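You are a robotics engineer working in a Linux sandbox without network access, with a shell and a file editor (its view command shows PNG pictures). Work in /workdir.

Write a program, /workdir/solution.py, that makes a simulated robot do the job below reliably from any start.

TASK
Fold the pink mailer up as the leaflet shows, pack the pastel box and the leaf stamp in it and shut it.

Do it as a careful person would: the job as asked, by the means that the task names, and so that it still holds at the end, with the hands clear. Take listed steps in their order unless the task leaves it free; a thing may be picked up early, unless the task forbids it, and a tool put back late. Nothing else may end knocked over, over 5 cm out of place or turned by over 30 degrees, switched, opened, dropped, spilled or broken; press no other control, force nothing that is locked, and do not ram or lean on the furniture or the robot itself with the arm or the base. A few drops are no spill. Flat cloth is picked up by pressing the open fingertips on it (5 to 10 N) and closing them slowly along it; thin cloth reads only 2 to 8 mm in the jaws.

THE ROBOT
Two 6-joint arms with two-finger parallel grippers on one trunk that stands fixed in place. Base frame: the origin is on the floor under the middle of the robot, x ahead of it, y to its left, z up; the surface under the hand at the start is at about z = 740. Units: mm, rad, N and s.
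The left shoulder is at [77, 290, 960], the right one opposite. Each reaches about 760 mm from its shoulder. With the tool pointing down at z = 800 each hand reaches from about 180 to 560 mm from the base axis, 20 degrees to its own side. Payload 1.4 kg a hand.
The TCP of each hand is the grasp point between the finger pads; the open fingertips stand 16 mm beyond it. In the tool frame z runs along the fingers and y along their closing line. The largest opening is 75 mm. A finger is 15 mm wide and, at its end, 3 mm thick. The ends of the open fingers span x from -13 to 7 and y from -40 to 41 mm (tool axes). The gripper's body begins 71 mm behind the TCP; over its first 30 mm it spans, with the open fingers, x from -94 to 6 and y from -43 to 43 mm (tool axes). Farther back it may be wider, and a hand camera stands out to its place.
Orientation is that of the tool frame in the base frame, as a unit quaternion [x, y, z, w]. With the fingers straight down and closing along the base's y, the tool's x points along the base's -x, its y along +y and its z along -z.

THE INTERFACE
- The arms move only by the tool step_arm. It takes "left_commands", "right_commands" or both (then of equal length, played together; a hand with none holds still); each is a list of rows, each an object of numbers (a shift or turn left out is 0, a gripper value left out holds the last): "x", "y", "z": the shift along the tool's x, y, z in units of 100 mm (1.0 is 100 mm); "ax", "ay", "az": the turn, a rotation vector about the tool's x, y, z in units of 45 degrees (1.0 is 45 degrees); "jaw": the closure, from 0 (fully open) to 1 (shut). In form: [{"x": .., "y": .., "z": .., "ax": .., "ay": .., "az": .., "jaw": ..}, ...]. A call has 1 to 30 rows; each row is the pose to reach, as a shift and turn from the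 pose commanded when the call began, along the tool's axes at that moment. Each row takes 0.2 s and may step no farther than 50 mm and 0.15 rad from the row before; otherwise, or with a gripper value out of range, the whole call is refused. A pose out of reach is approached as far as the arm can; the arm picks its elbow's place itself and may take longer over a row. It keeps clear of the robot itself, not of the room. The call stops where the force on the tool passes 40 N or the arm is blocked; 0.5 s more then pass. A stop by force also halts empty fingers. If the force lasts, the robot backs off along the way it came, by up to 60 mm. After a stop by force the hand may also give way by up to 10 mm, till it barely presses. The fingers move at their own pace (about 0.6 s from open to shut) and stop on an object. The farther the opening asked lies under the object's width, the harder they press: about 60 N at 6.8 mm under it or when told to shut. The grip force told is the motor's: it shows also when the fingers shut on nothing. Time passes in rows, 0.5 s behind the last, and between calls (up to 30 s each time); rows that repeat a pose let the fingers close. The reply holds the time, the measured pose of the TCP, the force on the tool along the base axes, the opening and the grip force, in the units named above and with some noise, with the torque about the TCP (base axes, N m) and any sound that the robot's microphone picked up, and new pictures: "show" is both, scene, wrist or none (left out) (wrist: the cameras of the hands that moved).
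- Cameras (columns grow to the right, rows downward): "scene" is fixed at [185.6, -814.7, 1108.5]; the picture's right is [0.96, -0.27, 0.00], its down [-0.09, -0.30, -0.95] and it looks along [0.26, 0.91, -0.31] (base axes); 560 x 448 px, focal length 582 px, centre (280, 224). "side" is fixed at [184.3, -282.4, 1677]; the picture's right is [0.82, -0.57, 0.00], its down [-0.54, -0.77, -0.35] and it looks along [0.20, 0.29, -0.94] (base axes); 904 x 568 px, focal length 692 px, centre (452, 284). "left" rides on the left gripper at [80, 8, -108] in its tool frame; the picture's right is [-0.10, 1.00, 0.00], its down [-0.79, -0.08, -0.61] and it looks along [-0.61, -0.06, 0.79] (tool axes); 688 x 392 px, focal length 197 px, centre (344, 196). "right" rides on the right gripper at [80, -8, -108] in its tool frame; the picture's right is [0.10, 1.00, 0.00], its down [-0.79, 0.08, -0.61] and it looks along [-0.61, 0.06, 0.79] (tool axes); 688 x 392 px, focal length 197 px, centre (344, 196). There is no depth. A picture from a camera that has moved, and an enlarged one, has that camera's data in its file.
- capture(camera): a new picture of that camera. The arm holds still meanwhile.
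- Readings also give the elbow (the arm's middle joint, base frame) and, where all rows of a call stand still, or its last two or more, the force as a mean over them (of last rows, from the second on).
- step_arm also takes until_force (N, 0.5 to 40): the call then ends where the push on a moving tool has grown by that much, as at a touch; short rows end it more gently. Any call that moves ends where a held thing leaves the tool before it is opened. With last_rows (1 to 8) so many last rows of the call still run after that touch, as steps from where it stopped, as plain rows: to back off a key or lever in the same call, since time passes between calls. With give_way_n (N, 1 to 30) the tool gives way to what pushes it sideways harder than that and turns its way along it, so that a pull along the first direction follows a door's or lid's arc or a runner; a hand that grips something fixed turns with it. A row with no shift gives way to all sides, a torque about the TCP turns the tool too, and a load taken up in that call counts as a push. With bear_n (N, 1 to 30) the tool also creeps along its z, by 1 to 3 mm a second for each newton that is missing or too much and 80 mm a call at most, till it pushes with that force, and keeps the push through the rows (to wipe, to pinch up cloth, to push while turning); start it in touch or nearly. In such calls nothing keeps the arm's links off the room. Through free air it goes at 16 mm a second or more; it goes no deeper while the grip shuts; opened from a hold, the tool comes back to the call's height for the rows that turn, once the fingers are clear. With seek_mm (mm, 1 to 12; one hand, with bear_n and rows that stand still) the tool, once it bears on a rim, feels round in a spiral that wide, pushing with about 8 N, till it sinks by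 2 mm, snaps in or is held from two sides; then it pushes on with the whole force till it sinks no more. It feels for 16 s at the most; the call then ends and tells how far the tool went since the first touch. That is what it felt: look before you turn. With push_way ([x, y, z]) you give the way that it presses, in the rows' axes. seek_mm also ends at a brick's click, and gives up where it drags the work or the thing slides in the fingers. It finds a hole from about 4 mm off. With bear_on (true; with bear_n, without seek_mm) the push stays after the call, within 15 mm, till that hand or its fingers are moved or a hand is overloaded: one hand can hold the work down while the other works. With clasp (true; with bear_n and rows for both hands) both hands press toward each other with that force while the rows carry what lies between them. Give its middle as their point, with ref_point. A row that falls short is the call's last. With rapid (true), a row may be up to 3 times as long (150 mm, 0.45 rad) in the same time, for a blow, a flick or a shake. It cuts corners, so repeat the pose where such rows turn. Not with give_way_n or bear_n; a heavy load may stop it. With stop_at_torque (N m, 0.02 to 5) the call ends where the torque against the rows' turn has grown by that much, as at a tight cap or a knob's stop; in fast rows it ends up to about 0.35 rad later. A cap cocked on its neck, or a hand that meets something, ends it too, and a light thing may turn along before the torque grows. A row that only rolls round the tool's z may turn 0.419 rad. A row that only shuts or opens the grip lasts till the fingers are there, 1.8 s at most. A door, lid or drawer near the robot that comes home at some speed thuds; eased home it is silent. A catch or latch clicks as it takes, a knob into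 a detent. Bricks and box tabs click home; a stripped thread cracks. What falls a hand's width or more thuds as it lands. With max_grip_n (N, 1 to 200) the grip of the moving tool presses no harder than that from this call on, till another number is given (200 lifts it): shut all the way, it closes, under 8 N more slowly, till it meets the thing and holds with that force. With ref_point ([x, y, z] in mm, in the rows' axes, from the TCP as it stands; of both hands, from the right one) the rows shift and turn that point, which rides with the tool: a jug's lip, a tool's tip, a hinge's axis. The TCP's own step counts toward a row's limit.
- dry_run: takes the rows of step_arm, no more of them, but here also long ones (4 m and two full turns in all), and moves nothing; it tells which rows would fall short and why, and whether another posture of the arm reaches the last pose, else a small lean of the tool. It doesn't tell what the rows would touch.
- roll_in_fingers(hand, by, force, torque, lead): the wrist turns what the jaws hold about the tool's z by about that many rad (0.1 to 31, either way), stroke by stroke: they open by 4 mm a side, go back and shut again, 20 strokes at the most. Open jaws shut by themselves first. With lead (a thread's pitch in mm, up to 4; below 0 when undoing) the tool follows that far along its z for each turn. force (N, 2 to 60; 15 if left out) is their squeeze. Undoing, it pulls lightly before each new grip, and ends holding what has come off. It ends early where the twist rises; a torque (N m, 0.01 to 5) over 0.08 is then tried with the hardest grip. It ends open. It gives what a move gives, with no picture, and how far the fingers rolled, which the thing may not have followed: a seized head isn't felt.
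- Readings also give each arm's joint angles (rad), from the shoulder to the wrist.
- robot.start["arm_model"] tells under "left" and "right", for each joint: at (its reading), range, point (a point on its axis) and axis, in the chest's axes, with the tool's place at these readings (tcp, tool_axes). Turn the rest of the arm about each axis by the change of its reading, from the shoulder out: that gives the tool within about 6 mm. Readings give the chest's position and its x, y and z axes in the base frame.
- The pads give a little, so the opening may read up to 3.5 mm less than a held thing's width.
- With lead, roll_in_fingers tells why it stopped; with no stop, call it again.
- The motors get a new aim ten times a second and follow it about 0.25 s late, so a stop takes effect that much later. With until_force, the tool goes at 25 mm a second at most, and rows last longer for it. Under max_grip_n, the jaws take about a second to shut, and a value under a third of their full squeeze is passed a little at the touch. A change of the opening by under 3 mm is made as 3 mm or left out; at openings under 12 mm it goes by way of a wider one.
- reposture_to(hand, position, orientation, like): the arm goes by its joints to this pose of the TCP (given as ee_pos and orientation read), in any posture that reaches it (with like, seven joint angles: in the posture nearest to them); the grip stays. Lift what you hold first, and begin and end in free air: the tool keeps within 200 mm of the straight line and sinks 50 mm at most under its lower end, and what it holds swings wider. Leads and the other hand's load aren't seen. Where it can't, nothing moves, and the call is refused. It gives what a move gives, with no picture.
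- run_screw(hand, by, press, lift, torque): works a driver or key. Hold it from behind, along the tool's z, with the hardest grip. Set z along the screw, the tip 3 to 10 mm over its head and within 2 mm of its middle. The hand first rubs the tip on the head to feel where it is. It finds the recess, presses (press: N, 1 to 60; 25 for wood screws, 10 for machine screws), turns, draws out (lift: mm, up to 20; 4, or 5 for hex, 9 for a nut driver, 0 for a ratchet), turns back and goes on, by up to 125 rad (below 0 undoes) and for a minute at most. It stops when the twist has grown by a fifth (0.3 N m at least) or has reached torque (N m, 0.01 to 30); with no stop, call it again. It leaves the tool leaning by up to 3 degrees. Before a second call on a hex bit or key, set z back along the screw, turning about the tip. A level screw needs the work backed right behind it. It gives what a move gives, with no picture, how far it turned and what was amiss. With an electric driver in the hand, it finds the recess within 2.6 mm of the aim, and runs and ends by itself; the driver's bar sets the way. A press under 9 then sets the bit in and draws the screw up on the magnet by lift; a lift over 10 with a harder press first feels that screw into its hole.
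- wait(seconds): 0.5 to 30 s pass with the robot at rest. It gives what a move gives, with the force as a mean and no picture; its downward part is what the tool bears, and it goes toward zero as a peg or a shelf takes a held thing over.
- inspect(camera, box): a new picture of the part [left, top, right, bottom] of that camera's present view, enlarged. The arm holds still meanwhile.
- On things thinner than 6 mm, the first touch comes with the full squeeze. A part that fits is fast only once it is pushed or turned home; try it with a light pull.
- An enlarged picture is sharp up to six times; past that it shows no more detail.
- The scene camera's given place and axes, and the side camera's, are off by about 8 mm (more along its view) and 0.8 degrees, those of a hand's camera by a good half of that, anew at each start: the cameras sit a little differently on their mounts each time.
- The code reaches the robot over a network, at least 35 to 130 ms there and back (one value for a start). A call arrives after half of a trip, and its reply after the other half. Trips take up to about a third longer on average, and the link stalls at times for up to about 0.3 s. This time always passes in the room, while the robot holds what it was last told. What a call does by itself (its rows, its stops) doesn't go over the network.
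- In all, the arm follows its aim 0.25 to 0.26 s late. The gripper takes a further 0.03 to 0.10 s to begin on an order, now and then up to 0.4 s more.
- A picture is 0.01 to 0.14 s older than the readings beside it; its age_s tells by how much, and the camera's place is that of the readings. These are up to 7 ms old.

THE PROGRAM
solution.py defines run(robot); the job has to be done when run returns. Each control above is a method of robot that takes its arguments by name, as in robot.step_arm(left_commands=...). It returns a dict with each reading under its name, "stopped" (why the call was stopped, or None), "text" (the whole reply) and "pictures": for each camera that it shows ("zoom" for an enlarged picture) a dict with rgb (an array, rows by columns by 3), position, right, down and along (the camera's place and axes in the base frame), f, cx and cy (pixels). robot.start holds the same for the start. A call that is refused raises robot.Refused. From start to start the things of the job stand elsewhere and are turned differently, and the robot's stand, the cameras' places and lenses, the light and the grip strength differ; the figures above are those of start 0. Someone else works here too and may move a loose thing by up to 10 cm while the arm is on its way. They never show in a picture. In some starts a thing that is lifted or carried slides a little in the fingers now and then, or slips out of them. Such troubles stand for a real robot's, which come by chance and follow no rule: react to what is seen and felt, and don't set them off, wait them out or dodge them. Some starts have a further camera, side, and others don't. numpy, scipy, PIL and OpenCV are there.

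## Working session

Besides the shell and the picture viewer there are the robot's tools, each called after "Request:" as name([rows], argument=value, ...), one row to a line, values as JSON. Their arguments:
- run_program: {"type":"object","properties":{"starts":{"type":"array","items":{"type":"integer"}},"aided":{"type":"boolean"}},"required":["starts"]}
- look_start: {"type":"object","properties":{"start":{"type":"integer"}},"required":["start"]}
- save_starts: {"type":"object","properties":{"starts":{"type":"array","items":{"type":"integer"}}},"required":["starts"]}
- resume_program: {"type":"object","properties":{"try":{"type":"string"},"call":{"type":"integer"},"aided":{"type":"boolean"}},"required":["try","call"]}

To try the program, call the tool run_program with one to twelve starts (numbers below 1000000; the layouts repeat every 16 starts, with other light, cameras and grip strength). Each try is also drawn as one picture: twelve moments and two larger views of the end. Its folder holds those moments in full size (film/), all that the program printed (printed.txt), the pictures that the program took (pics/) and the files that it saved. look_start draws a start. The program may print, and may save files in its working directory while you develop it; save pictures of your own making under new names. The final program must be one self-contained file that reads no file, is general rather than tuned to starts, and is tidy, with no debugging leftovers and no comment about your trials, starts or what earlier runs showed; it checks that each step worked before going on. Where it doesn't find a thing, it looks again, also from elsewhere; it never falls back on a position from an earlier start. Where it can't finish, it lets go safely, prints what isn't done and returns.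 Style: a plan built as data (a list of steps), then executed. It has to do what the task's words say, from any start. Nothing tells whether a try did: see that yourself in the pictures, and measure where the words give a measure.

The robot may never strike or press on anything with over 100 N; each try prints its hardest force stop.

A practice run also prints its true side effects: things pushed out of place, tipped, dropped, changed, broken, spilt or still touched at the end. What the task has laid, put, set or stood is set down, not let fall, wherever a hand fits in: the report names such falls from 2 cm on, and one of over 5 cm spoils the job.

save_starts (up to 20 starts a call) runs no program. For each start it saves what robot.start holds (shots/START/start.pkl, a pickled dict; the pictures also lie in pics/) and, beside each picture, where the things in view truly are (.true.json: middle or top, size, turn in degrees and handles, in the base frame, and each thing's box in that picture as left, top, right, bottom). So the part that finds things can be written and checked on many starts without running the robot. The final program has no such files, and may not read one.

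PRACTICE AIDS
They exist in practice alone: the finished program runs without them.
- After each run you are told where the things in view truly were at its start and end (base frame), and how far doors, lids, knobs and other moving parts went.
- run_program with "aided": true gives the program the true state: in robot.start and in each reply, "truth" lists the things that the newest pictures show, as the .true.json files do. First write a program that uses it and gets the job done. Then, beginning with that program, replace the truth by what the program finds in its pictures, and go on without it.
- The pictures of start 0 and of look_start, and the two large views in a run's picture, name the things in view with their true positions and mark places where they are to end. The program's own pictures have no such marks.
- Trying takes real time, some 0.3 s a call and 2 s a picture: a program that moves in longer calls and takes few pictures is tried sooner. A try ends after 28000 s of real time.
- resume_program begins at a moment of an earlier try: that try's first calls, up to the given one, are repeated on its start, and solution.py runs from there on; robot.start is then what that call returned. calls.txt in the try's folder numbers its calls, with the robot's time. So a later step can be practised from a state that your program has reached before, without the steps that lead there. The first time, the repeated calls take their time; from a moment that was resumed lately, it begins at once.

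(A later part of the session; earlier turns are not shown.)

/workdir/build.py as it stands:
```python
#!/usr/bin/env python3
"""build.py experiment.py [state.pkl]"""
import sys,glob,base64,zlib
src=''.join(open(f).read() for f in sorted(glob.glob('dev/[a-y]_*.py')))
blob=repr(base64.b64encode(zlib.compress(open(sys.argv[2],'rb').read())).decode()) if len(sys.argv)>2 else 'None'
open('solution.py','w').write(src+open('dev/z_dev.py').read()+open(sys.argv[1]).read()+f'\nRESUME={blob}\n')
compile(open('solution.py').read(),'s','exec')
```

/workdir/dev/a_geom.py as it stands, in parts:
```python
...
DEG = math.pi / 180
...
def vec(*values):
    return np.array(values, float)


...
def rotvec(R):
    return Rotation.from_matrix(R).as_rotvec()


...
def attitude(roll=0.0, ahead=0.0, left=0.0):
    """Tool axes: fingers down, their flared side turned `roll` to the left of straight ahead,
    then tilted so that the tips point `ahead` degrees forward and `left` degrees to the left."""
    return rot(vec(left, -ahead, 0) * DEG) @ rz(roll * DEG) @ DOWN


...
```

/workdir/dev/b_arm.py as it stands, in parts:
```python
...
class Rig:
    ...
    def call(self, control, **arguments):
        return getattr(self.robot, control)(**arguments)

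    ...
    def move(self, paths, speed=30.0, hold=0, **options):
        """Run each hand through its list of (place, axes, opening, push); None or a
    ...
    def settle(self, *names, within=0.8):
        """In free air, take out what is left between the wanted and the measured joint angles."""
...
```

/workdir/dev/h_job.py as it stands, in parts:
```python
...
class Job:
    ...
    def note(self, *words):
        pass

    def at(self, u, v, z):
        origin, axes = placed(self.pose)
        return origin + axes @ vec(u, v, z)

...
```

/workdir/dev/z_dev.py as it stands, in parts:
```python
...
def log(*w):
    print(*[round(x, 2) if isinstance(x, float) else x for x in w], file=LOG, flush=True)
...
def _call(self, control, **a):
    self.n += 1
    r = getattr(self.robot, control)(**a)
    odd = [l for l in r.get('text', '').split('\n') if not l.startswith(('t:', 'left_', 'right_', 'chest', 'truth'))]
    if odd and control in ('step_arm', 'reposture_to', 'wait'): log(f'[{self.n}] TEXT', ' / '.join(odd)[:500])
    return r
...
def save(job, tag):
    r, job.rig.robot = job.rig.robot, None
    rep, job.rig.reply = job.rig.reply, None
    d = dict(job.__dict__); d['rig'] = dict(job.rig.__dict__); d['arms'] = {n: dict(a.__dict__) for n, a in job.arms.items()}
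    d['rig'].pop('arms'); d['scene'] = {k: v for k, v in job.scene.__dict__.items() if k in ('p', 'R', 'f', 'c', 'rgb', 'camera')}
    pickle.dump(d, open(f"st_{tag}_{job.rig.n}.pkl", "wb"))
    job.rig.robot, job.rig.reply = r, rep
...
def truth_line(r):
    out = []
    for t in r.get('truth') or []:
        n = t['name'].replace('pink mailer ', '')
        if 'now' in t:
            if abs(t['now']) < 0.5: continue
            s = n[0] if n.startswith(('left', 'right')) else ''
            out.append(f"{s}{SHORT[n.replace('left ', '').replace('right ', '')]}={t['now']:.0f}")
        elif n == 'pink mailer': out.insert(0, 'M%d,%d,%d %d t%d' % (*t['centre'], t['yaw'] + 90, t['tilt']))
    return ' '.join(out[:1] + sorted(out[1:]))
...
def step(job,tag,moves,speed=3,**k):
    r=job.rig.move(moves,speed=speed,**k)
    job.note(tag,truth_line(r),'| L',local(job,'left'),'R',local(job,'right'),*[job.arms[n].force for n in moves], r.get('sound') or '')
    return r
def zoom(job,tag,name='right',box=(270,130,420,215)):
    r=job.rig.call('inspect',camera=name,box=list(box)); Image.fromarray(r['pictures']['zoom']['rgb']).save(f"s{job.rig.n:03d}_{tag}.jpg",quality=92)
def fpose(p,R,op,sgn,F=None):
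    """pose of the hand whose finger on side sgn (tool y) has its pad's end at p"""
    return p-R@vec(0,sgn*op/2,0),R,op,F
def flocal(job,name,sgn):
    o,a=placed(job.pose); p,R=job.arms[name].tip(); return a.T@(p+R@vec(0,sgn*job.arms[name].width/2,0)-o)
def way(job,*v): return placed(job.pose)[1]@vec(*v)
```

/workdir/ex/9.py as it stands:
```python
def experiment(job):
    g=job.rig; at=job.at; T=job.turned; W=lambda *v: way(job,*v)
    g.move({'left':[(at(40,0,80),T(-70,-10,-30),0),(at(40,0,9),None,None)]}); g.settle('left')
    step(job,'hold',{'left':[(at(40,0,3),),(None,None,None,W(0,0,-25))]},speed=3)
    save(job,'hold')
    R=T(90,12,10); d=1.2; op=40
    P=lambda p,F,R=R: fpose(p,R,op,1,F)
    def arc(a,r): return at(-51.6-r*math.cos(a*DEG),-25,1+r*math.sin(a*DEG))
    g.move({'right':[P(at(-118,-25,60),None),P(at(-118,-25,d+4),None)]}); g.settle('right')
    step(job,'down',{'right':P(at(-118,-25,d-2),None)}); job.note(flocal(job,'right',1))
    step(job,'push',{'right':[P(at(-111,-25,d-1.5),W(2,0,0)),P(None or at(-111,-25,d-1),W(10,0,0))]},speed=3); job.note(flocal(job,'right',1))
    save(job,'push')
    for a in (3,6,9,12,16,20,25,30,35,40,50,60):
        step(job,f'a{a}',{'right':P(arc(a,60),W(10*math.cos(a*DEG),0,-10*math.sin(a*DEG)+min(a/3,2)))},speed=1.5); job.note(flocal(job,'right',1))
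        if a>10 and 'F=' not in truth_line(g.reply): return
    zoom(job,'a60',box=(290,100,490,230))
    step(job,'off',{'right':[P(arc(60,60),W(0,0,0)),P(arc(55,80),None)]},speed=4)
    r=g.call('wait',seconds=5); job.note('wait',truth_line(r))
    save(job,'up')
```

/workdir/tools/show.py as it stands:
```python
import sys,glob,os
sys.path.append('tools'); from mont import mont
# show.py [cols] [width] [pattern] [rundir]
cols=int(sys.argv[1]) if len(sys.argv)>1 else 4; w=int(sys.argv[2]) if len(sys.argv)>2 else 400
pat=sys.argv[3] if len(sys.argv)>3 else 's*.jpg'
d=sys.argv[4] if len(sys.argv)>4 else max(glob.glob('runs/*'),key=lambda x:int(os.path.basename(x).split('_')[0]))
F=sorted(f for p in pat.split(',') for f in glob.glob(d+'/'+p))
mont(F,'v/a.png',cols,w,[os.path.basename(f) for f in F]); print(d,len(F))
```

Request:
resume_program(try="009_start3", call=53)

```text
start 3: the program ran to its end; ended at 113 s after 17 calls; force stops 0; side effects: swap box is still touched; picture: runs/016_start3/film.png
truly, at the start (base frame, mm): pink mailer middle [375.0, -65.0, 741.0], turned -95.0 degrees; pastel box middle [371.0, 290.0, 749.0], turned -29.0 degrees; pink mailer inside top [379.0, -66.0, 743.0], turned -95.0 degrees; leaf stamp middle [412.0, -328.0, 749.0], turned -77.0 degrees; pink mailer right wall top middle [363.0, -218.0, 741.0], turned to -0.0 degrees (shut 90.0, open 0.0); pink mailer right outer wall middle [365.0, -184.0, 741.0], turned to -0.0 degrees (shut 90.0, open 0.0); pink mailer right inner wall middle [360.0, -251.0, 741.0], turned to -0.0 degrees (shut 90.0, open 0.0); pink mailer right front ear middle [286.0, -166.0, 741.0], turned to -0.0 degrees (shut 90.0, open 0.0); pink mailer left front ear middle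 [303.0, 48.0, 741.0], turned to -0.0 degrees (shut 90.0, open 0.0); pink mailer left inner wall middle [389.0, 120.0, 741.0], turned to -0.0 degrees (shut 90.0, open 0.0); pink mailer left wall top middle [387.0, 87.0, 741.0], turned to -0.0 degrees (shut 90.0, open 0.0); pink mailer left outer wall middle [384.0, 53.0, 741.0], turned to -0.0 degrees (shut 90.0, open 0.0); pink mailer right back ear middle [447.0, -179.0, 741.0], turned to 0.0 degrees (shut 90.0, open 0.0); pink mailer front wall middle [293.0, -59.0, 741.0], turned to 0.0 degrees (shut 90.0, open 0.0); pink mailer left back ear middle [463.0, 35.0, 741.0], turned to 0.0 degrees (shut 90.0, open 0.0); pink mailer back wall middle [457.0, -72.0, 741.0], turned to -0.0 degrees (shut 90.0, open 0.0)
truly, at the end (base frame, mm): pink mailer middle [375.0, -65.0, 741.0], turned -95.0 degrees; pastel box middle [371.0, 290.0, 749.0], turned -29.0 degrees; pink mailer inside top [379.0, -66.0, 743.0], turned -95.0 degrees; leaf stamp middle [412.0, -328.0, 749.0], turned -77.0 degrees; pink mailer back wall middle [457.0, -72.0, 741.0], turned to 0.0 degrees (shut 90.0, open 0.0); pink mailer front wall middle [293.0, -59.0, 742.0], turned to 0.0 degrees (shut 90.0, open 0.0); pink mailer left back ear middle [463.0, 35.0, 741.0], turned to 0.0 degrees (shut 90.0, open 0.0); pink mailer right front ear middle [286.0, -166.0, 742.0], turned to 0.0 degrees (shut 90.0, open 0.0); pink mailer right back ear middle [447.0, -179.0, 742.0], turned to 0.0 degrees (shut 90.0, open 0.0); pink mailer lid middle [537.0, -78.0, 742.0], turned to -0.0 degrees (shut 90.0, open 0.0); pink mailer left outer wall middle [384.0, 53.0, 742.0], turned to 0.0 degrees (shut 90.0, open 0.0); pink mailer right outer wall middle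 [365.0, -184.0, 742.0], turned to 0.0 degrees (shut 90.0, open 0.0); pink mailer left lid wing middle [545.0, 21.0, 742.0], turned to 0.0 degrees (shut 90.0, open 0.0); pink mailer left wall top middle [387.0, 87.0, 742.0], turned to -0.0 degrees (shut 90.0, open 0.0); pink mailer right lid wing middle [529.0, -177.0, 742.0], turned to -0.0 degrees (shut 90.0, open 0.0); pink mailer left front ear middle [303.0, 48.0, 742.0], turned to 0.0 degrees (shut 90.0, open 0.0)
truly, parts that move: pink mailer right wall top turns from 90 (shut) to 0 (open) degrees: -0 at the start, -0 to -0 on the way, -0 at the end; pink mailer right outer wall turns from 90 (shut) to 0 (open) degrees: -0 at the start, -0 to -0 on the way, 0 at the end; pink mailer right inner wall turns from 90 (shut) to 0 (open) degrees: -0 at the start, -0 to -0 on the way, -0 at the end; pink mailer right front ear turns from 90 (shut) to 0 (open) degrees: -0 at the start, -0 to -0 on the way, 0 at the end; pink mailer left front ear turns from 90 (shut) to 0 (open) degrees: -0 at the start, -0 to -0 on the way, 0 at the end; pink mailer left inner wall turns from 90 (shut) to 0 (open) degrees: -0 at the start, -0 to -0 on the way, -0 at the end; pink mailer left wall top turns from 90 (shut) to 0 (open) degrees: -0 at the start, -0 to -0 on the way, -0 at the end; pink mailer left outer wall turns from 90 (shut) to 0 (open) degrees: -0 at the start, -0 to -0 on the way, 0 at the end
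```

```bash
cd /workdir && cut -c1-500 runs/016_start3/log.txt
```

```text
[54] TEXT left joints allow a turn about the tool's z of: [1.396, -2.618]
[55] TEXT left joints allow a turn about the tool's z of: [1.396, -2.618]
[56] TEXT left joints allow a turn about the tool's z of: [1.396, -2.618]
[57] TEXT left joints allow a turn about the tool's z of: [1.396, -2.618]
[58] TEXT left joints allow a turn about the tool's z of: [1.396, -2.618]
[59] TEXT left joints allow a turn about the tool's z of: [1.396, -2.793]
[59] hold  | L [39.   0.8  0.3] R [ -61.2 -273.2  265.1] [ 4.1 -1.9 26.6] 
[60] TEXT right hand out of reach, approached as far as the arm can: row 11 (row 11: the arm would meet the other arm; short by 17.0 mm and 0.052 rad) / right joints allow a turn about the tool's z of: [0.0, -1.396]
[61] TEXT right joints allow a turn about the tool's z of: [2.793, -0.873]
[62] TEXT right joints allow a turn about the tool's z of: [2.793, -0.524]
[63] TEXT right joints allow a turn about the tool's z of: [2.793, -0.524]
[64] TEXT right joints allow a turn about the tool's z of: [2.793, -0.524]
[65] TEXT right joints allow a turn about the tool's z of: [2.793, -0.524]
[65] down  | L [38.8  0.5  0.4] R [-110.3  -42.7   52.4] [ 0.7 -0.5  1.5] 
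[65] [-129.9  -42.4   48.5]
[66] TEXT right hand out of reach, approached as far as the arm can: row 4 (row 4: the arm would meet the other arm; short by 3.0 mm and 0.017 rad) / right joints allow a turn about the tool's z of: [2.793, 0.0]
[66] push  | L [38.8  0.5  0.4] R [-69.2 -31.9  67. ] [ 0.6  2.5 -0.6] 
[66] [-88.4 -30.5  61.8]
[67] TEXT right hand out of reach, approached as far as the arm can: row 1 (row 1: the arm would meet the other arm; short by 24.0 mm and 0.07 rad) / right joints allow a turn about the tool's z of: [2.793, 0.0]
[67] a3  | L [38.8  0.5  0.4] R [-68.6 -32.3  66.9] [-2.2 -0.9  0.7] 
[67] [-87.9 -30.9  61.7]
[68] TEXT right hand out of reach, approached as far as the arm can: row 2 (row 2: the arm would meet the other arm; short by 3.0 mm and 0.0 rad) / right joints allow a turn about the tool's z of: [2.793, 0.0]
[68] a6  | L [38.8  0.5  0.4] R [-68.6 -31.6  67. ] [-0.9 -0.5 -0.4] 
[68] [-87.9 -30.2  61.8]
[69] TEXT right joints allow a turn about the tool's z of: [2.793, 0.0]
[69] a9  | L [38.2  0.9 -0.1] R [-68.9 -31.7  67.1] [-1.8 -1.  -1.7] 
[69] [-88.2 -30.4  62. ]
[70] TEXT right joints allow a turn about the tool's z of: [2.793, 0.0]
[70] a12  | L [38.7  0.6 -0.1] R [-68.  -32.7  67.8] [-1.   0.2 -1.4] 
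[70] [-87.3 -31.4  62.6]
```

View /workdir/runs/016_start3/film.png

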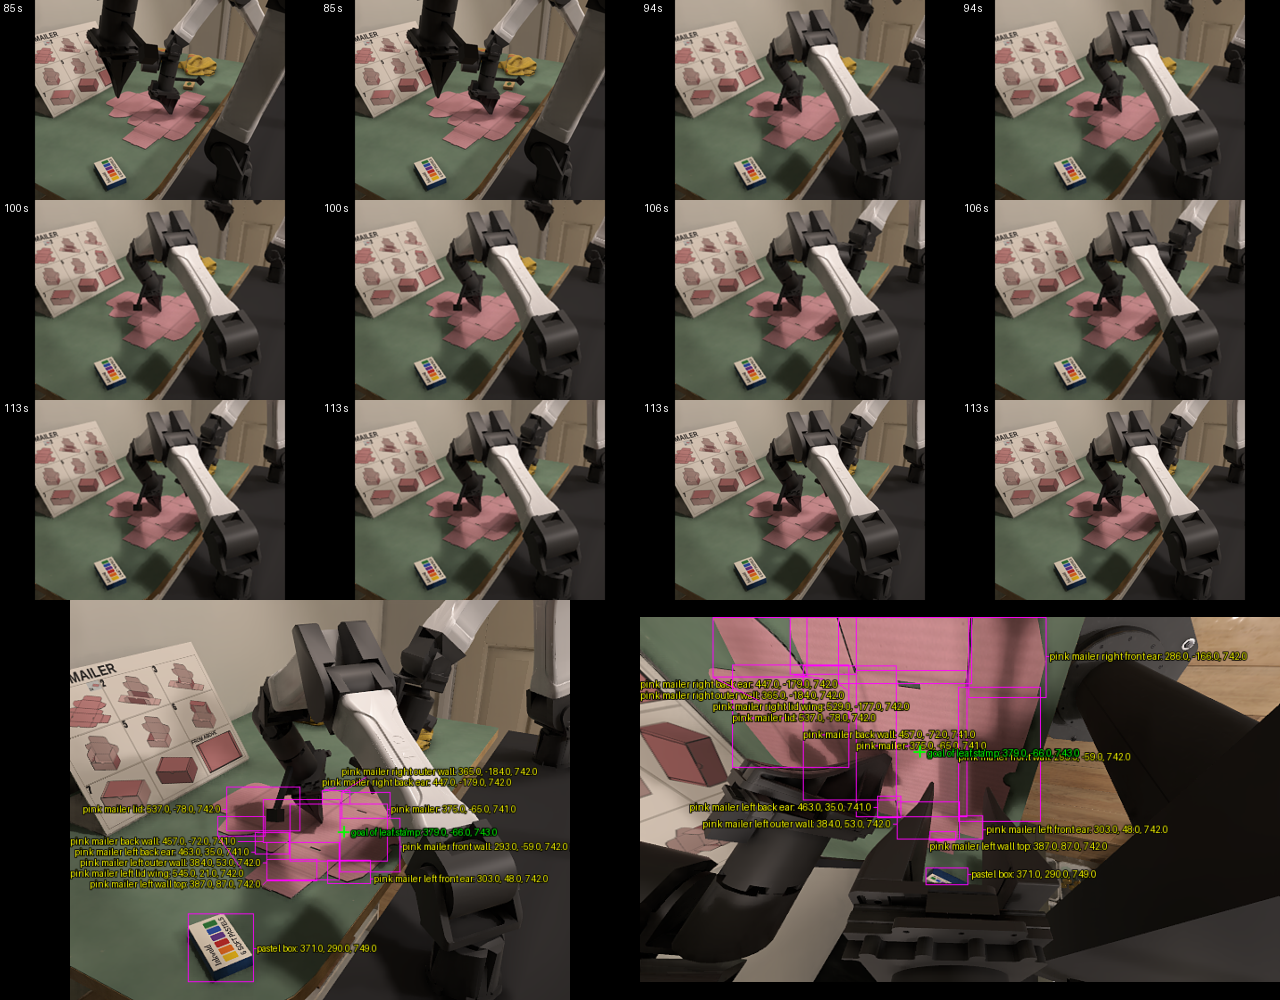

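```bash
cd /workdir && sed -i "s/if not l.startswith(('t:', 'left_', 'right_', 'chest', 'truth'))\]/if not l.startswith(('t:', 'left_', 'right_', 'chest', 'truth')) and 'joints allow' not in l]/" dev/z_dev.py && sed -i "s/at(40,0,80),T(-70,-10,-30)/at(35,35,80),T(0,0,-35)/; s/at(40,0,9)/at(35,35,9)/; s/at(40,0,3)/at(35,35,3)/; s/R=T(90,12,10); d=1.2/R=T(90,12,20); d=2/; s/-25,1+r/-40,2+r/; s/,-25,60/,-40,60/; s/,-25,d/,-40,d/g" ex/9.py && ./build.py ex/9.py runs/009_start3/st_cal_53.pkl && cat ex/9.py | head -12
```

```text
def experiment(job):
    g=job.rig; at=job.at; T=job.turned; W=lambda *v: way(job,*v)
    g.move({'left':[(at(35,35,80),T(0,0,-35),0),(at(35,35,9),None,None)]}); g.settle('left')
    step(job,'hold',{'left':[(at(35,35,3),),(None,None,None,W(0,0,-25))]},speed=3)
    save(job,'hold')
    R=T(90,12,20); d=2; op=40
    P=lambda p,F,R=R: fpose(p,R,op,1,F)
    def arc(a,r): return at(-51.6-r*math.cos(a*DEG),-40,2+r*math.sin(a*DEG))
    g.move({'right':[P(at(-118,-40,60),None),P(at(-118,-40,d+4),None)]}); g.settle('right')
    step(job,'down',{'right':P(at(-118,-40,d-2),None)}); job.note(flocal(job,'right',1))
    step(job,'push',{'right':[P(at(-111,-40,d-1.5),W(2,0,0)),P(None or at(-111,-40,d-1),W(10,0,0))]},speed=3); job.note(flocal(job,'right',1))
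    save(job,'push')
```

Request:
resume_program(try="009_start3", call=53, aided=true)

```text
start 3: the program ran to its end; ended at 110 s after 12 calls; force stops 0; side effects: swap box is still touched; picture: runs/017_start3/film.png
truly, at the start (base frame, mm): pink mailer middle [375.0, -65.0, 741.0], turned -95.0 degrees; pastel box middle [371.0, 290.0, 749.0], turned -29.0 degrees; pink mailer inside top [379.0, -66.0, 743.0], turned -95.0 degrees; leaf stamp middle [412.0, -328.0, 749.0], turned -77.0 degrees; pink mailer right wall top middle [363.0, -218.0, 741.0], turned to -0.0 degrees (shut 90.0, open 0.0); pink mailer right outer wall middle [365.0, -184.0, 741.0], turned to -0.0 degrees (shut 90.0, open 0.0); pink mailer right inner wall middle [360.0, -251.0, 741.0], turned to -0.0 degrees (shut 90.0, open 0.0); pink mailer right front ear middle [286.0, -166.0, 741.0], turned to -0.0 degrees (shut 90.0, open 0.0); pink mailer left front ear middle [303.0, 48.0, 741.0], turned to -0.0 degrees (shut 90.0, open 0.0); pink mailer left inner wall middle [389.0, 120.0, 741.0], turned to -0.0 degrees (shut 90.0, open 0.0); pink mailer left wall top middle [387.0, 87.0, 741.0], turned to -0.0 degrees (shut 90.0, open 0.0); pink mailer left outer wall middle [384.0, 53.0, 741.0], turned to -0.0 degrees (shut 90.0, open 0.0); pink mailer right back ear middle [447.0, -179.0, 741.0], turned to 0.0 degrees (shut 90.0, open 0.0); pink mailer front wall middle [293.0, -59.0, 741.0], turned to 0.0 degrees (shut 90.0, open 0.0); pink mailer left back ear middle [463.0, 35.0, 741.0], turned to 0.0 degrees (shut 90.0, open 0.0); pink mailer back wall middle [457.0, -72.0, 741.0], turned to -0.0 degrees (shut 90.0, open 0.0)
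truly, at the end (base frame, mm): pink mailer middle [380.0, -67.0, 741.0], turned -91.0 degrees; pastel box middle [371.0, 290.0, 749.0], turned -29.0 degrees; pink mailer inside top [384.0, -67.0, 743.0], turned -91.0 degrees; leaf stamp middle [412.0, -328.0, 749.0], turned -77.0 degrees; pink mailer back wall middle [462.0, -69.0, 742.0], turned to 0.2 degrees (shut 90.0, open 0.0); pink mailer front wall middle [298.0, -65.0, 742.0], turned to -0.0 degrees (shut 90.0, open 0.0); pink mailer left back ear middle [463.0, 38.0, 742.0], turned to 0.1 degrees (shut 90.0, open 0.0); pink mailer left outer wall middle [383.0, 52.0, 742.0], turned to 0.2 degrees (shut 90.0, open 0.0); pink mailer right front ear middle [296.0, -173.0, 742.0], turned to 0.0 degrees (shut 90.0, open 0.0); pink mailer left wall top middle [383.0, 86.0, 742.0], turned to -0.0 degrees (shut 90.0, open 0.0); pink mailer right outer wall middle [377.0, -186.0, 742.0], turned to 0.9 degrees (shut 90.0, open 0.0); pink mailer lid middle [542.0, -71.0, 742.0], turned to -0.1 degrees (shut 90.0, open 0.0); pink mailer left front ear middle [302.0, 42.0, 742.0], turned to 0.0 degrees (shut 90.0, open 0.0); pink mailer left lid wing middle [545.0, 28.0, 742.0], turned to -0.0 degrees (shut 90.0, open 0.0); pink mailer left inner wall middle [384.0, 119.0, 742.0], turned to -0.0 degrees (shut 90.0, open 0.0); pink mailer right wall top middle [376.0, -220.0, 742.0], turned to -0.1 degrees (shut 90.0, open 0.0)
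truly, parts that move: pink mailer right wall top turns from 90 (shut) to 0 (open) degrees: -0 at the start, -0.1 to -0 on the way, -0.1 at the end; pink mailer right outer wall turns from 90 (shut) to 0 (open) degrees: -0 at the start, -0 to 0.9 on the way, 0.9 at the end; pink mailer right inner wall turns from 90 (shut) to 0 (open) degrees: -0 at the start, -0 to -0 on the way, -0 at the end; pink mailer right front ear turns from 90 (shut) to 0 (open) degrees: -0 at the start, -0 to -0 on the way, 0 at the end; pink mailer left front ear turns from 90 (shut) to 0 (open) degrees: -0 at the start, -0 to -0 on the way, 0 at the end; pink mailer left inner wall turns from 90 (shut) to 0 (open) degrees: -0 at the start, -0 to -0 on the way, -0 at the end; pink mailer left wall top turns from 90 (shut) to 0 (open) degrees: -0 at the start, -0 to -0 on the way, -0 at the end; pink mailer left outer wall turns from 90 (shut) to 0 (open) degrees: -0 at the start, -0 to 0.2 on the way, 0.2 at the end
```

```bash
cd /workdir && cut -c1-300 runs/017_start3/log.txt
```

```text
[57] hold M375,-65,741 -5 t0 | L [34.  37.5 -2.6] R [ -61.1 -272.8  264.7] [-2.8  0.8 26. ] 
[60] down M375,-65,741 -5 t0 | L [33.1 38.5 -3.4] R [-100.1  -41.8    6.8] [-0.6 -2.6 10.7] 
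[60] [-119.7  -41.     2.7]
[61] push M380,-67,741 -1 t0 ro=1 | L [35.8 38.7 -3.2] R [-50.  -32.4  23.8] [-1.   1.  -2.7] 
[61] [-68.7 -30.8  16.8]
[62] a3 M380,-67,741 -1 t0 ro=1 | L [35.8 38.7 -3.2] R [-32.  -21.8  41.1] [-0.8 -0.5 -2.3] 
[62] [-50.1 -19.8  32.9]
[63] a6 M380,-67,741 -1 t0 ro=1 | L [35.8 38.7 -3.2] R [-29.9 -20.4  46.4] [-0.1  0.3 -2.3] 
[63] [-47.9 -18.2  38.1]
[64] a9 M380,-67,741 -1 t0 ro=1 | L [35.5 38.4 -3.2] R [-29.  -19.5  49.9] [ 1.3  0.7 -4.2] 
[64] [-47.  -17.3  41.4]
[65] a12 M380,-67,741 -1 t0 ro=1 | L [35.8 38.7 -3.2] R [-30.5 -21.3  51.8] [-0.9  1.2 -2. ] 
[65] [-48.6 -19.2  43.4]
```

```bash
cd /workdir && sed -i "s/={t\['now'\]:.0f}/={t['now']:.1f}/" dev/z_dev.py && cat > ex/10.py <<'EOF'
def experiment(job):
    g=job.rig; at=job.at; T=job.turned; W=lambda *v: way(job,*v)
    g.move({'left':[(at(-10,60,80),T(0,0,-15),0),(at(-10,60,9),None,None)]}); g.settle('left')
    step(job,'hold',{'left':[(at(-10,60,3),),(None,None,None,W(0,0,-25))]},speed=3)
    save(job,'hold')
    R=T(0,0,12); d=0.6; op=50; N=6
    P=lambda p,F,R=R: fpose(p,R,op,-1,F)
    def arc(a,r): return at(-20,-88.3-r*math.cos(a*DEG),1+r*math.sin(a*DEG))
    g.move({'right':[P(at(-20,-222,60),None),P(at(-20,-222,d+4),None)]}); g.settle('right')
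    step(job,'down',{'right':P(at(-20,-222,d-2),None)}); job.note(flocal(job,'right',-1))
    step(job,'push',{'right':[P(at(-20,-215,d-1.5),W(0,1,0)),P(at(-20,-215,d-1),W(0,N,0))]},speed=3); job.note(flocal(job,'right',-1))
    for a in (2,4,6,8,10,13,16,20,25,30,35,40,45):
        step(job,f'a{a}',{'right':P(arc(a,127),W(0,N*math.cos(a*DEG),-N*math.sin(a*DEG)+min(a/4,1)))},speed=2); job.note(flocal(job,'right',-1))
        if a in (6,16):
            r=g.call('wait',seconds=8); job.note('wait',truth_line(r)); zoom(job,f'a{a}',box=(250,130,340,190))
        if a>5 and 'ro=' not in truth_line(g.reply): return
    step(job,'off',{'right':[P(arc(45,127),W(0,0,0)),P(arc(45,145),None)]},speed=4)
    r=g.call('wait',seconds=5); job.note('wait',truth_line(r))
    save(job,'up')
EOF
./build.py ex/10.py runs/009_start3/st_cal_53.pkl
```

```text
(no output)
```

Request:
resume_program(try="009_start3", call=53, aided=true)

```text
start 3: the program ran to its end; ended at 137 s after 24 calls; force stops 0; side effects: swap box is still touched; picture: runs/018_start3/film.png
truly, at the start (base frame, mm): pink mailer middle [375.0, -65.0, 741.0], turned -95.0 degrees; pastel box middle [371.0, 290.0, 749.0], turned -29.0 degrees; pink mailer inside top [379.0, -66.0, 743.0], turned -95.0 degrees; leaf stamp middle [412.0, -328.0, 749.0], turned -77.0 degrees; pink mailer right wall top middle [363.0, -218.0, 741.0], turned to -0.0 degrees (shut 90.0, open 0.0); pink mailer right outer wall middle [365.0, -184.0, 741.0], turned to -0.0 degrees (shut 90.0, open 0.0); pink mailer right inner wall middle [360.0, -251.0, 741.0], turned to -0.0 degrees (shut 90.0, open 0.0); pink mailer right front ear middle [286.0, -166.0, 741.0], turned to -0.0 degrees (shut 90.0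, open 0.0); pink mailer left front ear middle [303.0, 48.0, 741.0], turned to -0.0 degrees (shut 90.0, open 0.0); pink mailer left inner wall middle [389.0, 120.0, 741.0], turned to -0.0 degrees (shut 90.0, open 0.0); pink mailer left wall top middle [387.0, 87.0, 741.0], turned to -0.0 degrees (shut 90.0, open 0.0); pink mailer left outer wall middle [384.0, 53.0, 741.0], turned to -0.0 degrees (shut 90.0, open 0.0); pink mailer right back ear middle [447.0, -179.0, 741.0], turned to 0.0 degrees (shut 90.0, open 0.0); pink mailer front wall middle [293.0, -59.0, 741.0], turned to 0.0 degrees (shut 90.0, open 0.0); pink mailer left back ear middle [463.0, 35.0, 741.0], turned to 0.0 degrees (shut 90.0, open 0.0); pink mailer back wall middle [457.0, -72.0, 741.0], turned to -0.0 degrees (shut 90.0, open 0.0)
truly, at the end (base frame, mm): pink mailer middle [375.0, -65.0, 741.0], turned -94.0 degrees; pastel box middle [371.0, 290.0, 749.0], turned -29.0 degrees; pink mailer inside top [379.0, -65.0, 743.0], turned -94.0 degrees; leaf stamp middle [412.0, -328.0, 749.0], turned -77.0 degrees; pink mailer left outer wall middle [384.0, 54.0, 742.0], turned to 0.1 degrees (shut 90.0, open 0.0); pink mailer left front ear middle [303.0, 48.0, 742.0], turned to 0.1 degrees (shut 90.0, open 0.0); pink mailer right wall top middle [363.0, -217.0, 742.0], turned to 3.1 degrees (shut 90.0, open 0.0); pink mailer right inner wall middle [360.0, -250.0, 743.0], turned to -1.6 degrees (shut 90.0, open 0.0); pink mailer left wall top middle [387.0, 87.0, 742.0], turned to -0.0 degrees (shut 90.0, open 0.0); pink mailer front wall middle [293.0, -59.0, 742.0], turned to 0.0 degrees (shut 90.0, open 0.0); pink mailer right outer wall middle [365.0, -184.0, 742.0], turned to 0.2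 degrees (shut 90.0, open 0.0); pink mailer left back ear middle [464.0, 36.0, 742.0], turned to 0.0 degrees (shut 90.0, open 0.0); pink mailer back wall middle [457.0, -72.0, 742.0], turned to 0.0 degrees (shut 90.0, open 0.0); pink mailer right front ear middle [286.0, -166.0, 742.0], turned to 0.0 degrees (shut 90.0, open 0.0); pink mailer left inner wall middle [389.0, 120.0, 742.0], turned to -0.0 degrees (shut 90.0, open 0.0); pink mailer right back ear middle [447.0, -179.0, 742.0], turned to -0.0 degrees (shut 90.0, open 0.0)
truly, parts that move: pink mailer right wall top turns from 90 (shut) to 0 (open) degrees: -0 at the start, -0 to 18.4 on the way, 3.1 at the end; pink mailer right outer wall turns from 90 (shut) to 0 (open) degrees: -0 at the start, -0 to 10.6 on the way, 0.2 at the end; pink mailer right inner wall turns from 90 (shut) to 0 (open) degrees: -0 at the start, -1.6 to 14.6 on the way, -1.6 at the end; pink mailer right front ear turns from 90 (shut) to 0 (open) degrees: -0 at the start, -0 to -0 on the way, 0 at the end; pink mailer left front ear turns from 90 (shut) to 0 (open) degrees: -0 at the start, -0 to 0.1 on the way, 0.1 at the end; pink mailer left inner wall turns from 90 (shut) to 0 (open) degrees: -0 at the start, -0 to -0 on the way, -0 at the end; pink mailer left wall top turns from 90 (shut) to 0 (open) degrees: -0 at the start, -0 to -0 on the way, -0 at the end; pink mailer left outer wall turns from 90 (shut) to 0 (open) degrees: -0 at the start, -0 to 0.1 on the way, 0.1 at the end
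```

```bash
cd /workdir && cut -c1-300 runs/018_start3/log.txt; python3 tools/show.py 2 600
```

```text
[59] hold M375,-65,741 -5 t0 | L [-11.9  63.1  -1.3] R [ -61.2 -273.2  265.1] [-0.8  1.7 25.3] 
[62] down M375,-65,741 -5 t0 | L [-12.5  62.5  -0.9] R [ -18.3 -197.4    5.3] [-0.1  0.5  5.4] 
[62] [ -18.2 -221.6    0. ]
[63] push M375,-65,741 -5 t0 | L [-12.3  62.8  -1.1] R [ -19.8 -189.6    5.3] [-1.7 -7.1 -0.5] 
[63] [ -20.  -214.1   -0.2]
[64] a2 M375,-65,741 -5 t0 ri=0.9 ro=2.0 rt=1.1 | L [-12.3  62.8  -1.1] R [ -20.1 -189.3   11.5] [ 1.1 -6.9 -2.7] 
[64] [ -20.3 -213.8    6.1]
[65] a4 M375,-65,741 -5 t0 ri=2.9 ro=2.4 rt=3.2 | L [-12.3  62.8  -1.1] R [ -20.3 -189.    17.1] [-0.8 -5.9 -2.5] 
[65] [ -20.5 -213.5   11.6]
[66] a6 M375,-65,741 -5 t0 ri=4.0 ro=2.9 rt=4.3 | L [-12.3  62.8  -1.1] R [ -20.1 -188.4   20.3] [-1.2 -5.2 -1.2] 
[66] [ -20.2 -212.8   14.9]
[67] wait M375,-65,741 -4 t0 ri=4.4 ro=2.9 rt=4.6
[69] a8 M375,-65,741 -4 t0 ri=5.7 ro=3.6 rt=6.1 | L [-12.7  63.1  -1.1] R [ -19.5 -187.8   25.7] [-0.6 -5.7 -1. ] 
[69] [ -19.6 -212.2   20.3]
[70] a10 M375,-65,741 -4 t0 ri=6.9 ro=4.2 rt=7.3 | L [-12.7  63.1  -1.1] R [ -20.2 -186.5   29.4] [-1.4 -4.7 -1.7] 
[70] [ -20.3 -210.8   23.8]
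[71] a13 M375,-65,741 -4 t0 ri=10.0 ro=4.7 rt=10.3 | L [-12.7  63.1  -1.1] R [ -20.1 -183.7   36.6] [-1.3 -5.3 -1.7] 
[71] [ -20.1 -208.1   31.1]
[72] a16 M375,-65,741 -4 t0 ri=11.3 ro=6.0 rt=11.8 | L [-12.7  63.1  -1.1] R [ -20.8 -181.7   41.7] [-0.5 -5.7 -1.5] 
[72] [ -20.8 -206.    36.1]
[73] wait M375,-65,741 -4 t0 ri=11.7 ro=6.0 rt=12.1
[75] a20 M375,-65,741 -4 t0 ri=13.4 ro=8.3 rt=14.1 | L [-12.7  63.1  -1.1] R [ -20.2 -178.1   51. ] [-1.4 -4.8 -1.3] 
[75] [ -20.3 -202.4   45.3]
[76] a25 M375,-65,741 -4 t0 ri=14.6 ro=10.6 rt=18.4 | L [-12.7  63.1  -1.1] R [ -20.3 -172.5   60.2] [-0.2 -3.7 -0.5] 
[76] [ -20.3 -196.8   54.4]
[77] a30 M375,-65,741 -4 t0 ri=-1.6 rt=3.1 | L [-12.9  62.8  -0.9] R [ -18.2 -155.4   71.6] [ 4.4 -1.1 -1.9] 
[77] [ -18.1 -179.2   64.7]
runs/018_start3 2
```

```bash
cd /workdir
cat > ex/11.py <<'EOF'
def rows_to(job,n,poses):
    p0,R0=job.arms[n].sent
    return [dict(zip(("x","y","z","ax","ay","az"),map(float,(*(R0.T@(p-p0)/100),*(rotvec(R0.T@R)/(45*DEG)))))) for p,R in poses]
def experiment(job):
    g=job.rig; at=job.at; T=job.turned; W=lambda *v: way(job,*v)
    for R,nm in ((attitude(0,0,0),'r0'),(attitude(90,0,0),'r90'),(attitude(90,30,0),'r90t30'),(attitude(0,30,0),'r0t30'),(attitude(0,60,0),'r0t60')):
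        for z in (760,820,900):
            r=g.call('dry_run',right_commands=rows_to(job,'right',[(vec(400,-120,950),R),(vec(400,-120,z),R),(vec(100,-120,z),R)])); log(nm,z,r['text'])
    g.move({'left':[(at(-5,50,80),T(0,0,-35),0),(at(-5,50,9),None,None)]}); g.settle('left')
    step(job,'hold',{'left':[(at(-5,50,4),),(None,None,None,W(0,0,-28))]},speed=3)
    R=T(90,12,0); d=0.6; op=40; N=9
    P=lambda p,F,R=R: fpose(p,R,op,1,F)
    def arc(a,r): return at(-51.6-r*math.cos(a*DEG),-20,1+r*math.sin(a*DEG))
    g.move({'right':[P(at(-119,-20,60),None),P(at(-119,-20,d+4),None)]}); g.settle('right')
    step(job,'down',{'right':P(at(-119,-20,d-2),None)}); job.note(flocal(job,'right',1))
    step(job,'push',{'right':[P(at(-112,-20,d-1.5),W(1,0,-1)),P(at(-112,-20,d-1),W(N,0,-1))]},speed=3); job.note(flocal(job,'right',1))
    save(job,'push')
    for a in (2,4,7,10,15,20,25,30,35,40,50):
        f=min(0.4+a*0.18,3)
        step(job,f'a{a}',{'right':P(arc(a,61),W(N*math.cos(a*DEG)+f*math.sin(a*DEG),0,-N*math.sin(a*DEG)+f*math.cos(a*DEG)))},speed=1.5); job.note(flocal(job,'right',1))
        if a>6 and 'F=' not in truth_line(g.reply): return
    step(job,'off',{'right':[P(arc(50,61),W(0,0,0)),P(arc(48,75),None)]},speed=4)
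    r=g.call('wait',seconds=5); job.note('wait',truth_line(r))
    save(job,'up')
EOF
./build.py ex/11.py runs/009_start3/st_cal_53.pkl
```

```text
(no output)
```

Request:
resume_program(try="009_start3", call=53, aided=true)

```text
start 3: the program ran to its end; ended at 114 s after 30 calls; force stops 0; side effects: swap box is still touched; picture: runs/019_start3/film.png
truly, at the start (base frame, mm): pink mailer middle [375.0, -65.0, 741.0], turned -95.0 degrees; pastel box middle [371.0, 290.0, 749.0], turned -29.0 degrees; pink mailer inside top [379.0, -66.0, 743.0], turned -95.0 degrees; leaf stamp middle [412.0, -328.0, 749.0], turned -77.0 degrees; pink mailer right wall top middle [363.0, -218.0, 741.0], turned to -0.0 degrees (shut 90.0, open 0.0); pink mailer right outer wall middle [365.0, -184.0, 741.0], turned to -0.0 degrees (shut 90.0, open 0.0); pink mailer right inner wall middle [360.0, -251.0, 741.0], turned to -0.0 degrees (shut 90.0, open 0.0); pink mailer right front ear middle [286.0, -166.0, 741.0], turned to -0.0 degrees (shut 90.0, open 0.0); pink mailer left front ear middle [303.0, 48.0, 741.0], turned to -0.0 degrees (shut 90.0, open 0.0); pink mailer left inner wall middle [389.0, 120.0, 741.0], turned to -0.0 degrees (shut 90.0, open 0.0); pink mailer left wall top middle [387.0, 87.0, 741.0], turned to -0.0 degrees (shut 90.0, open 0.0); pink mailer left outer wall middle [384.0, 53.0, 741.0], turned to -0.0 degrees (shut 90.0, open 0.0); pink mailer right back ear middle [447.0, -179.0, 741.0], turned to 0.0 degrees (shut 90.0, open 0.0); pink mailer front wall middle [293.0, -59.0, 741.0], turned to 0.0 degrees (shut 90.0, open 0.0); pink mailer left back ear middle [463.0, 35.0, 741.0], turned to 0.0 degrees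 (shut 90.0, open 0.0); pink mailer back wall middle [457.0, -72.0, 741.0], turned to -0.0 degrees (shut 90.0, open 0.0)
truly, at the end (base frame, mm): pink mailer middle [376.0, -65.0, 741.0], turned -94.0 degrees; pastel box middle [371.0, 290.0, 749.0], turned -29.0 degrees; pink mailer inside top [380.0, -66.0, 743.0], turned -94.0 degrees; leaf stamp middle [412.0, -328.0, 749.0], turned -77.0 degrees; pink mailer left outer wall middle [384.0, 53.0, 741.0], turned to 0.0 degrees (shut 90.0, open 0.0); pink mailer front wall middle [295.0, -60.0, 742.0], turned to 0.1 degrees (shut 90.0, open 0.0); pink mailer left front ear middle [303.0, 47.0, 742.0], turned to 0.0 degrees (shut 90.0, open 0.0); pink mailer left wall top middle [386.0, 87.0, 742.0], turned to -0.0 degrees (shut 90.0, open 0.0); pink mailer left back ear middle [464.0, 36.0, 741.0], turned to 0.0 degrees (shut 90.0, open 0.0); pink mailer back wall middle [458.0, -71.0, 741.0], turned to 0.0 degrees (shut 90.0, open 0.0); pink mailer right front ear middle [288.0, -167.0, 742.0], turned to 0.0 degrees (shut 90.0, open 0.0); pink mailer left inner wall middle [389.0, 120.0, 742.0], turned to -0.0 degrees (shut 90.0, open 0.0); pink mailer right outer wall middle [368.0, -184.0, 742.0], turned to 0.1 degrees (shut 90.0, open 0.0); pink mailer right wall top middle [366.0, -218.0, 742.0], turned to -0.0 degrees (shut 90.0, open 0.0); pink mailer left lid wing middle [545.0, 23.0, 742.0], turned to 0.0 degrees (shut 90.0, open 0.0); pink mailer lid middle [538.0, -76.0, 742.0], turned to -0.0 degrees (shut 90.0, open 0.0)
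truly, parts that move: pink mailer right wall top turns from 90 (shut) to 0 (open) degrees: -0 at the start, -0 to -0 on the way, -0 at the end; pink mailer right outer wall turns from 90 (shut) to 0 (open) degrees: -0 at the start, -0 to 0.1 on the way, 0.1 at the end; pink mailer right inner wall turns from 90 (shut) to 0 (open) degrees: -0 at the start, -0 to -0 on the way, -0 at the end; pink mailer right front ear turns from 90 (shut) to 0 (open) degrees: -0 at the start, -0 to -0 on the way, 0 at the end; pink mailer left front ear turns from 90 (shut) to 0 (open) degrees: -0 at the start, -0 to -0 on the way, 0 at the end; pink mailer left inner wall turns from 90 (shut) to 0 (open) degrees: -0 at the start, -0 to -0 on the way, -0 at the end; pink mailer left wall top turns from 90 (shut) to 0 (open) degrees: -0 at the start, -0 to -0 on the way, -0 at the end; pink mailer left outer wall turns from 90 (shut) to 0 (open) degrees: -0 at the start, -0 to -0 on the way, 0 at the end
```

```bash
cd /workdir && cut -c1-330 runs/019_start3/log.txt
```

```text
r0 760 right hand would fall short: row 3 (row 3: the arm would meet the robot's body; short by 70.0 mm and 0.0 rad; no clear posture reaches the last pose from here)
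r0 820 right hand would fall short: row 3 (row 3: the arm would meet the robot's body; short by 71.0 mm and 0.0 rad; no clear posture reaches the last pose from here)
r0 900 every row is in reach
r90 760 right hand would fall short: row 3 (row 3: the arm would meet the robot's body; short by 106.0 mm and 0.0 rad; no clear posture reaches the last pose from here)
r90 820 right hand would fall short: row 3 (row 3: the arm would meet the robot's body; short by 81.0 mm and 0.0 rad; no clear posture reaches the last pose from here)
r90 900 every row is in reach
r90t30 760 right hand would fall short: row 3 (row 3: the arm would meet the robot's body; short by 151.0 mm and 0.0 rad; no clear posture reaches the last pose from here)
r90t30 820 right hand would fall short: row 3 (row 3: the arm would meet the robot's body; short by 127.0 mm and 0.0 rad; no clear posture reaches the last pose from here)
r90t30 900 right hand would fall short: row 3 (row 3: the arm would meet the robot's body; short by 8.0 mm and 0.0 rad; no clear posture reaches the last pose from here; it does with the tool turned by [-0.157, 0.192, -0.087] rad about the base axes)
r0t30 760 right hand would fall short: row 3 (row 3: the arm would meet the robot's body; short by 214.0 mm and 0.0 rad; no clear posture reaches the last pose from here)
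r0t30 820 right hand would fall short: row 3 (row 3: the arm would meet the robot's body; short by 92.0 mm and 0.0 rad; no clear posture reaches the last pose from here)
r0t30 900 every row is in reach
r0t60 760 right hand would fall short: row 3 (row 3: the arm would meet the robot's body; short by 203.0 mm and 0.0 rad; no clear posture reaches the last pose from here)
r0t60 820 right hand would fall short: row 3 (row 3: the arm would meet the robot's body; short by 225.0 mm and 0.0 rad; no clear posture reaches the last pose from here)
r0t60 900 right hand would fall short: row 3 (row 3: joint 6 at its end (1 is at the shoulder); short by 33.0 mm and 0.0 rad; no clear posture reaches the last pose from here; it does with the tool turned by [0.0, 0.262, 0.0] rad about the base axes)
[74] hold M375,-65,741 -5 t0 | L [-10.   56.1  -6.5] R [ -61.2 -273.2  265.1] [-2.4  0.9 27.9] 
[76] down M375,-65,741 -5 t0 | L [-9.6 55.8 -6.4] R [-99.7 -20.5   4.5] [-0.5 -1.2  6.3] 
[76] [-119.3  -20.5    0.3]
[77] push M375,-65,741 -4 t0 | L [-9.6 55.8 -6.4] R [-89.2 -21.9   5.2] [-10.2  -2.6   0.9] 
[77] [-109.1  -22.     0.8]
[78] a2 M375,-65,741 -4 t0 F=2.5 | L [-9.6 55.8 -6.4] R [-88.5 -22.7   7.6] [-7.9 -1.  -1.8] 
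[78] [-108.3  -22.7    3.2]
[79] a4 M375,-65,741 -4 t0 F=4.4 | L [-9.6 55.8 -6.4] R [-88.5 -22.3   9.7] [-8.3  0.3 -2.2] 
[79] [-108.4  -22.4    5.3]
[80] a7 M375,-65,741 -4 t0 F=7.7 | L [-9.6 55.8 -6.4] R [-88.6 -23.2  12.7] [-8.1 -0.5 -4.3] 
[80] [-108.4  -23.3    8.3]
[81] a10 M376,-65,741 -4 t0 F=10.0 | L [-9.6 55.8 -6.4] R [-87.6 -23.7  15.2] [-8.  -1.  -3.9] 
[81] [-107.4  -23.8   10.7]
[82] a15 M376,-65,741 -4 t0 F=13.6 | L [-8.6 56.3 -6.4] R [-86.4 -23.6  19.1] [-8.2  0.1 -4. ] 
[82] [-106.2  -23.7   14.7]
[83] a20 M376,-65,741 -4 t0 | L [-9.2 55.6 -6.4] R [-44.3  -8.8  43.7] [-1.  -1.  -1.9] 
[83] [-62.9  -8.3  36.3]
```

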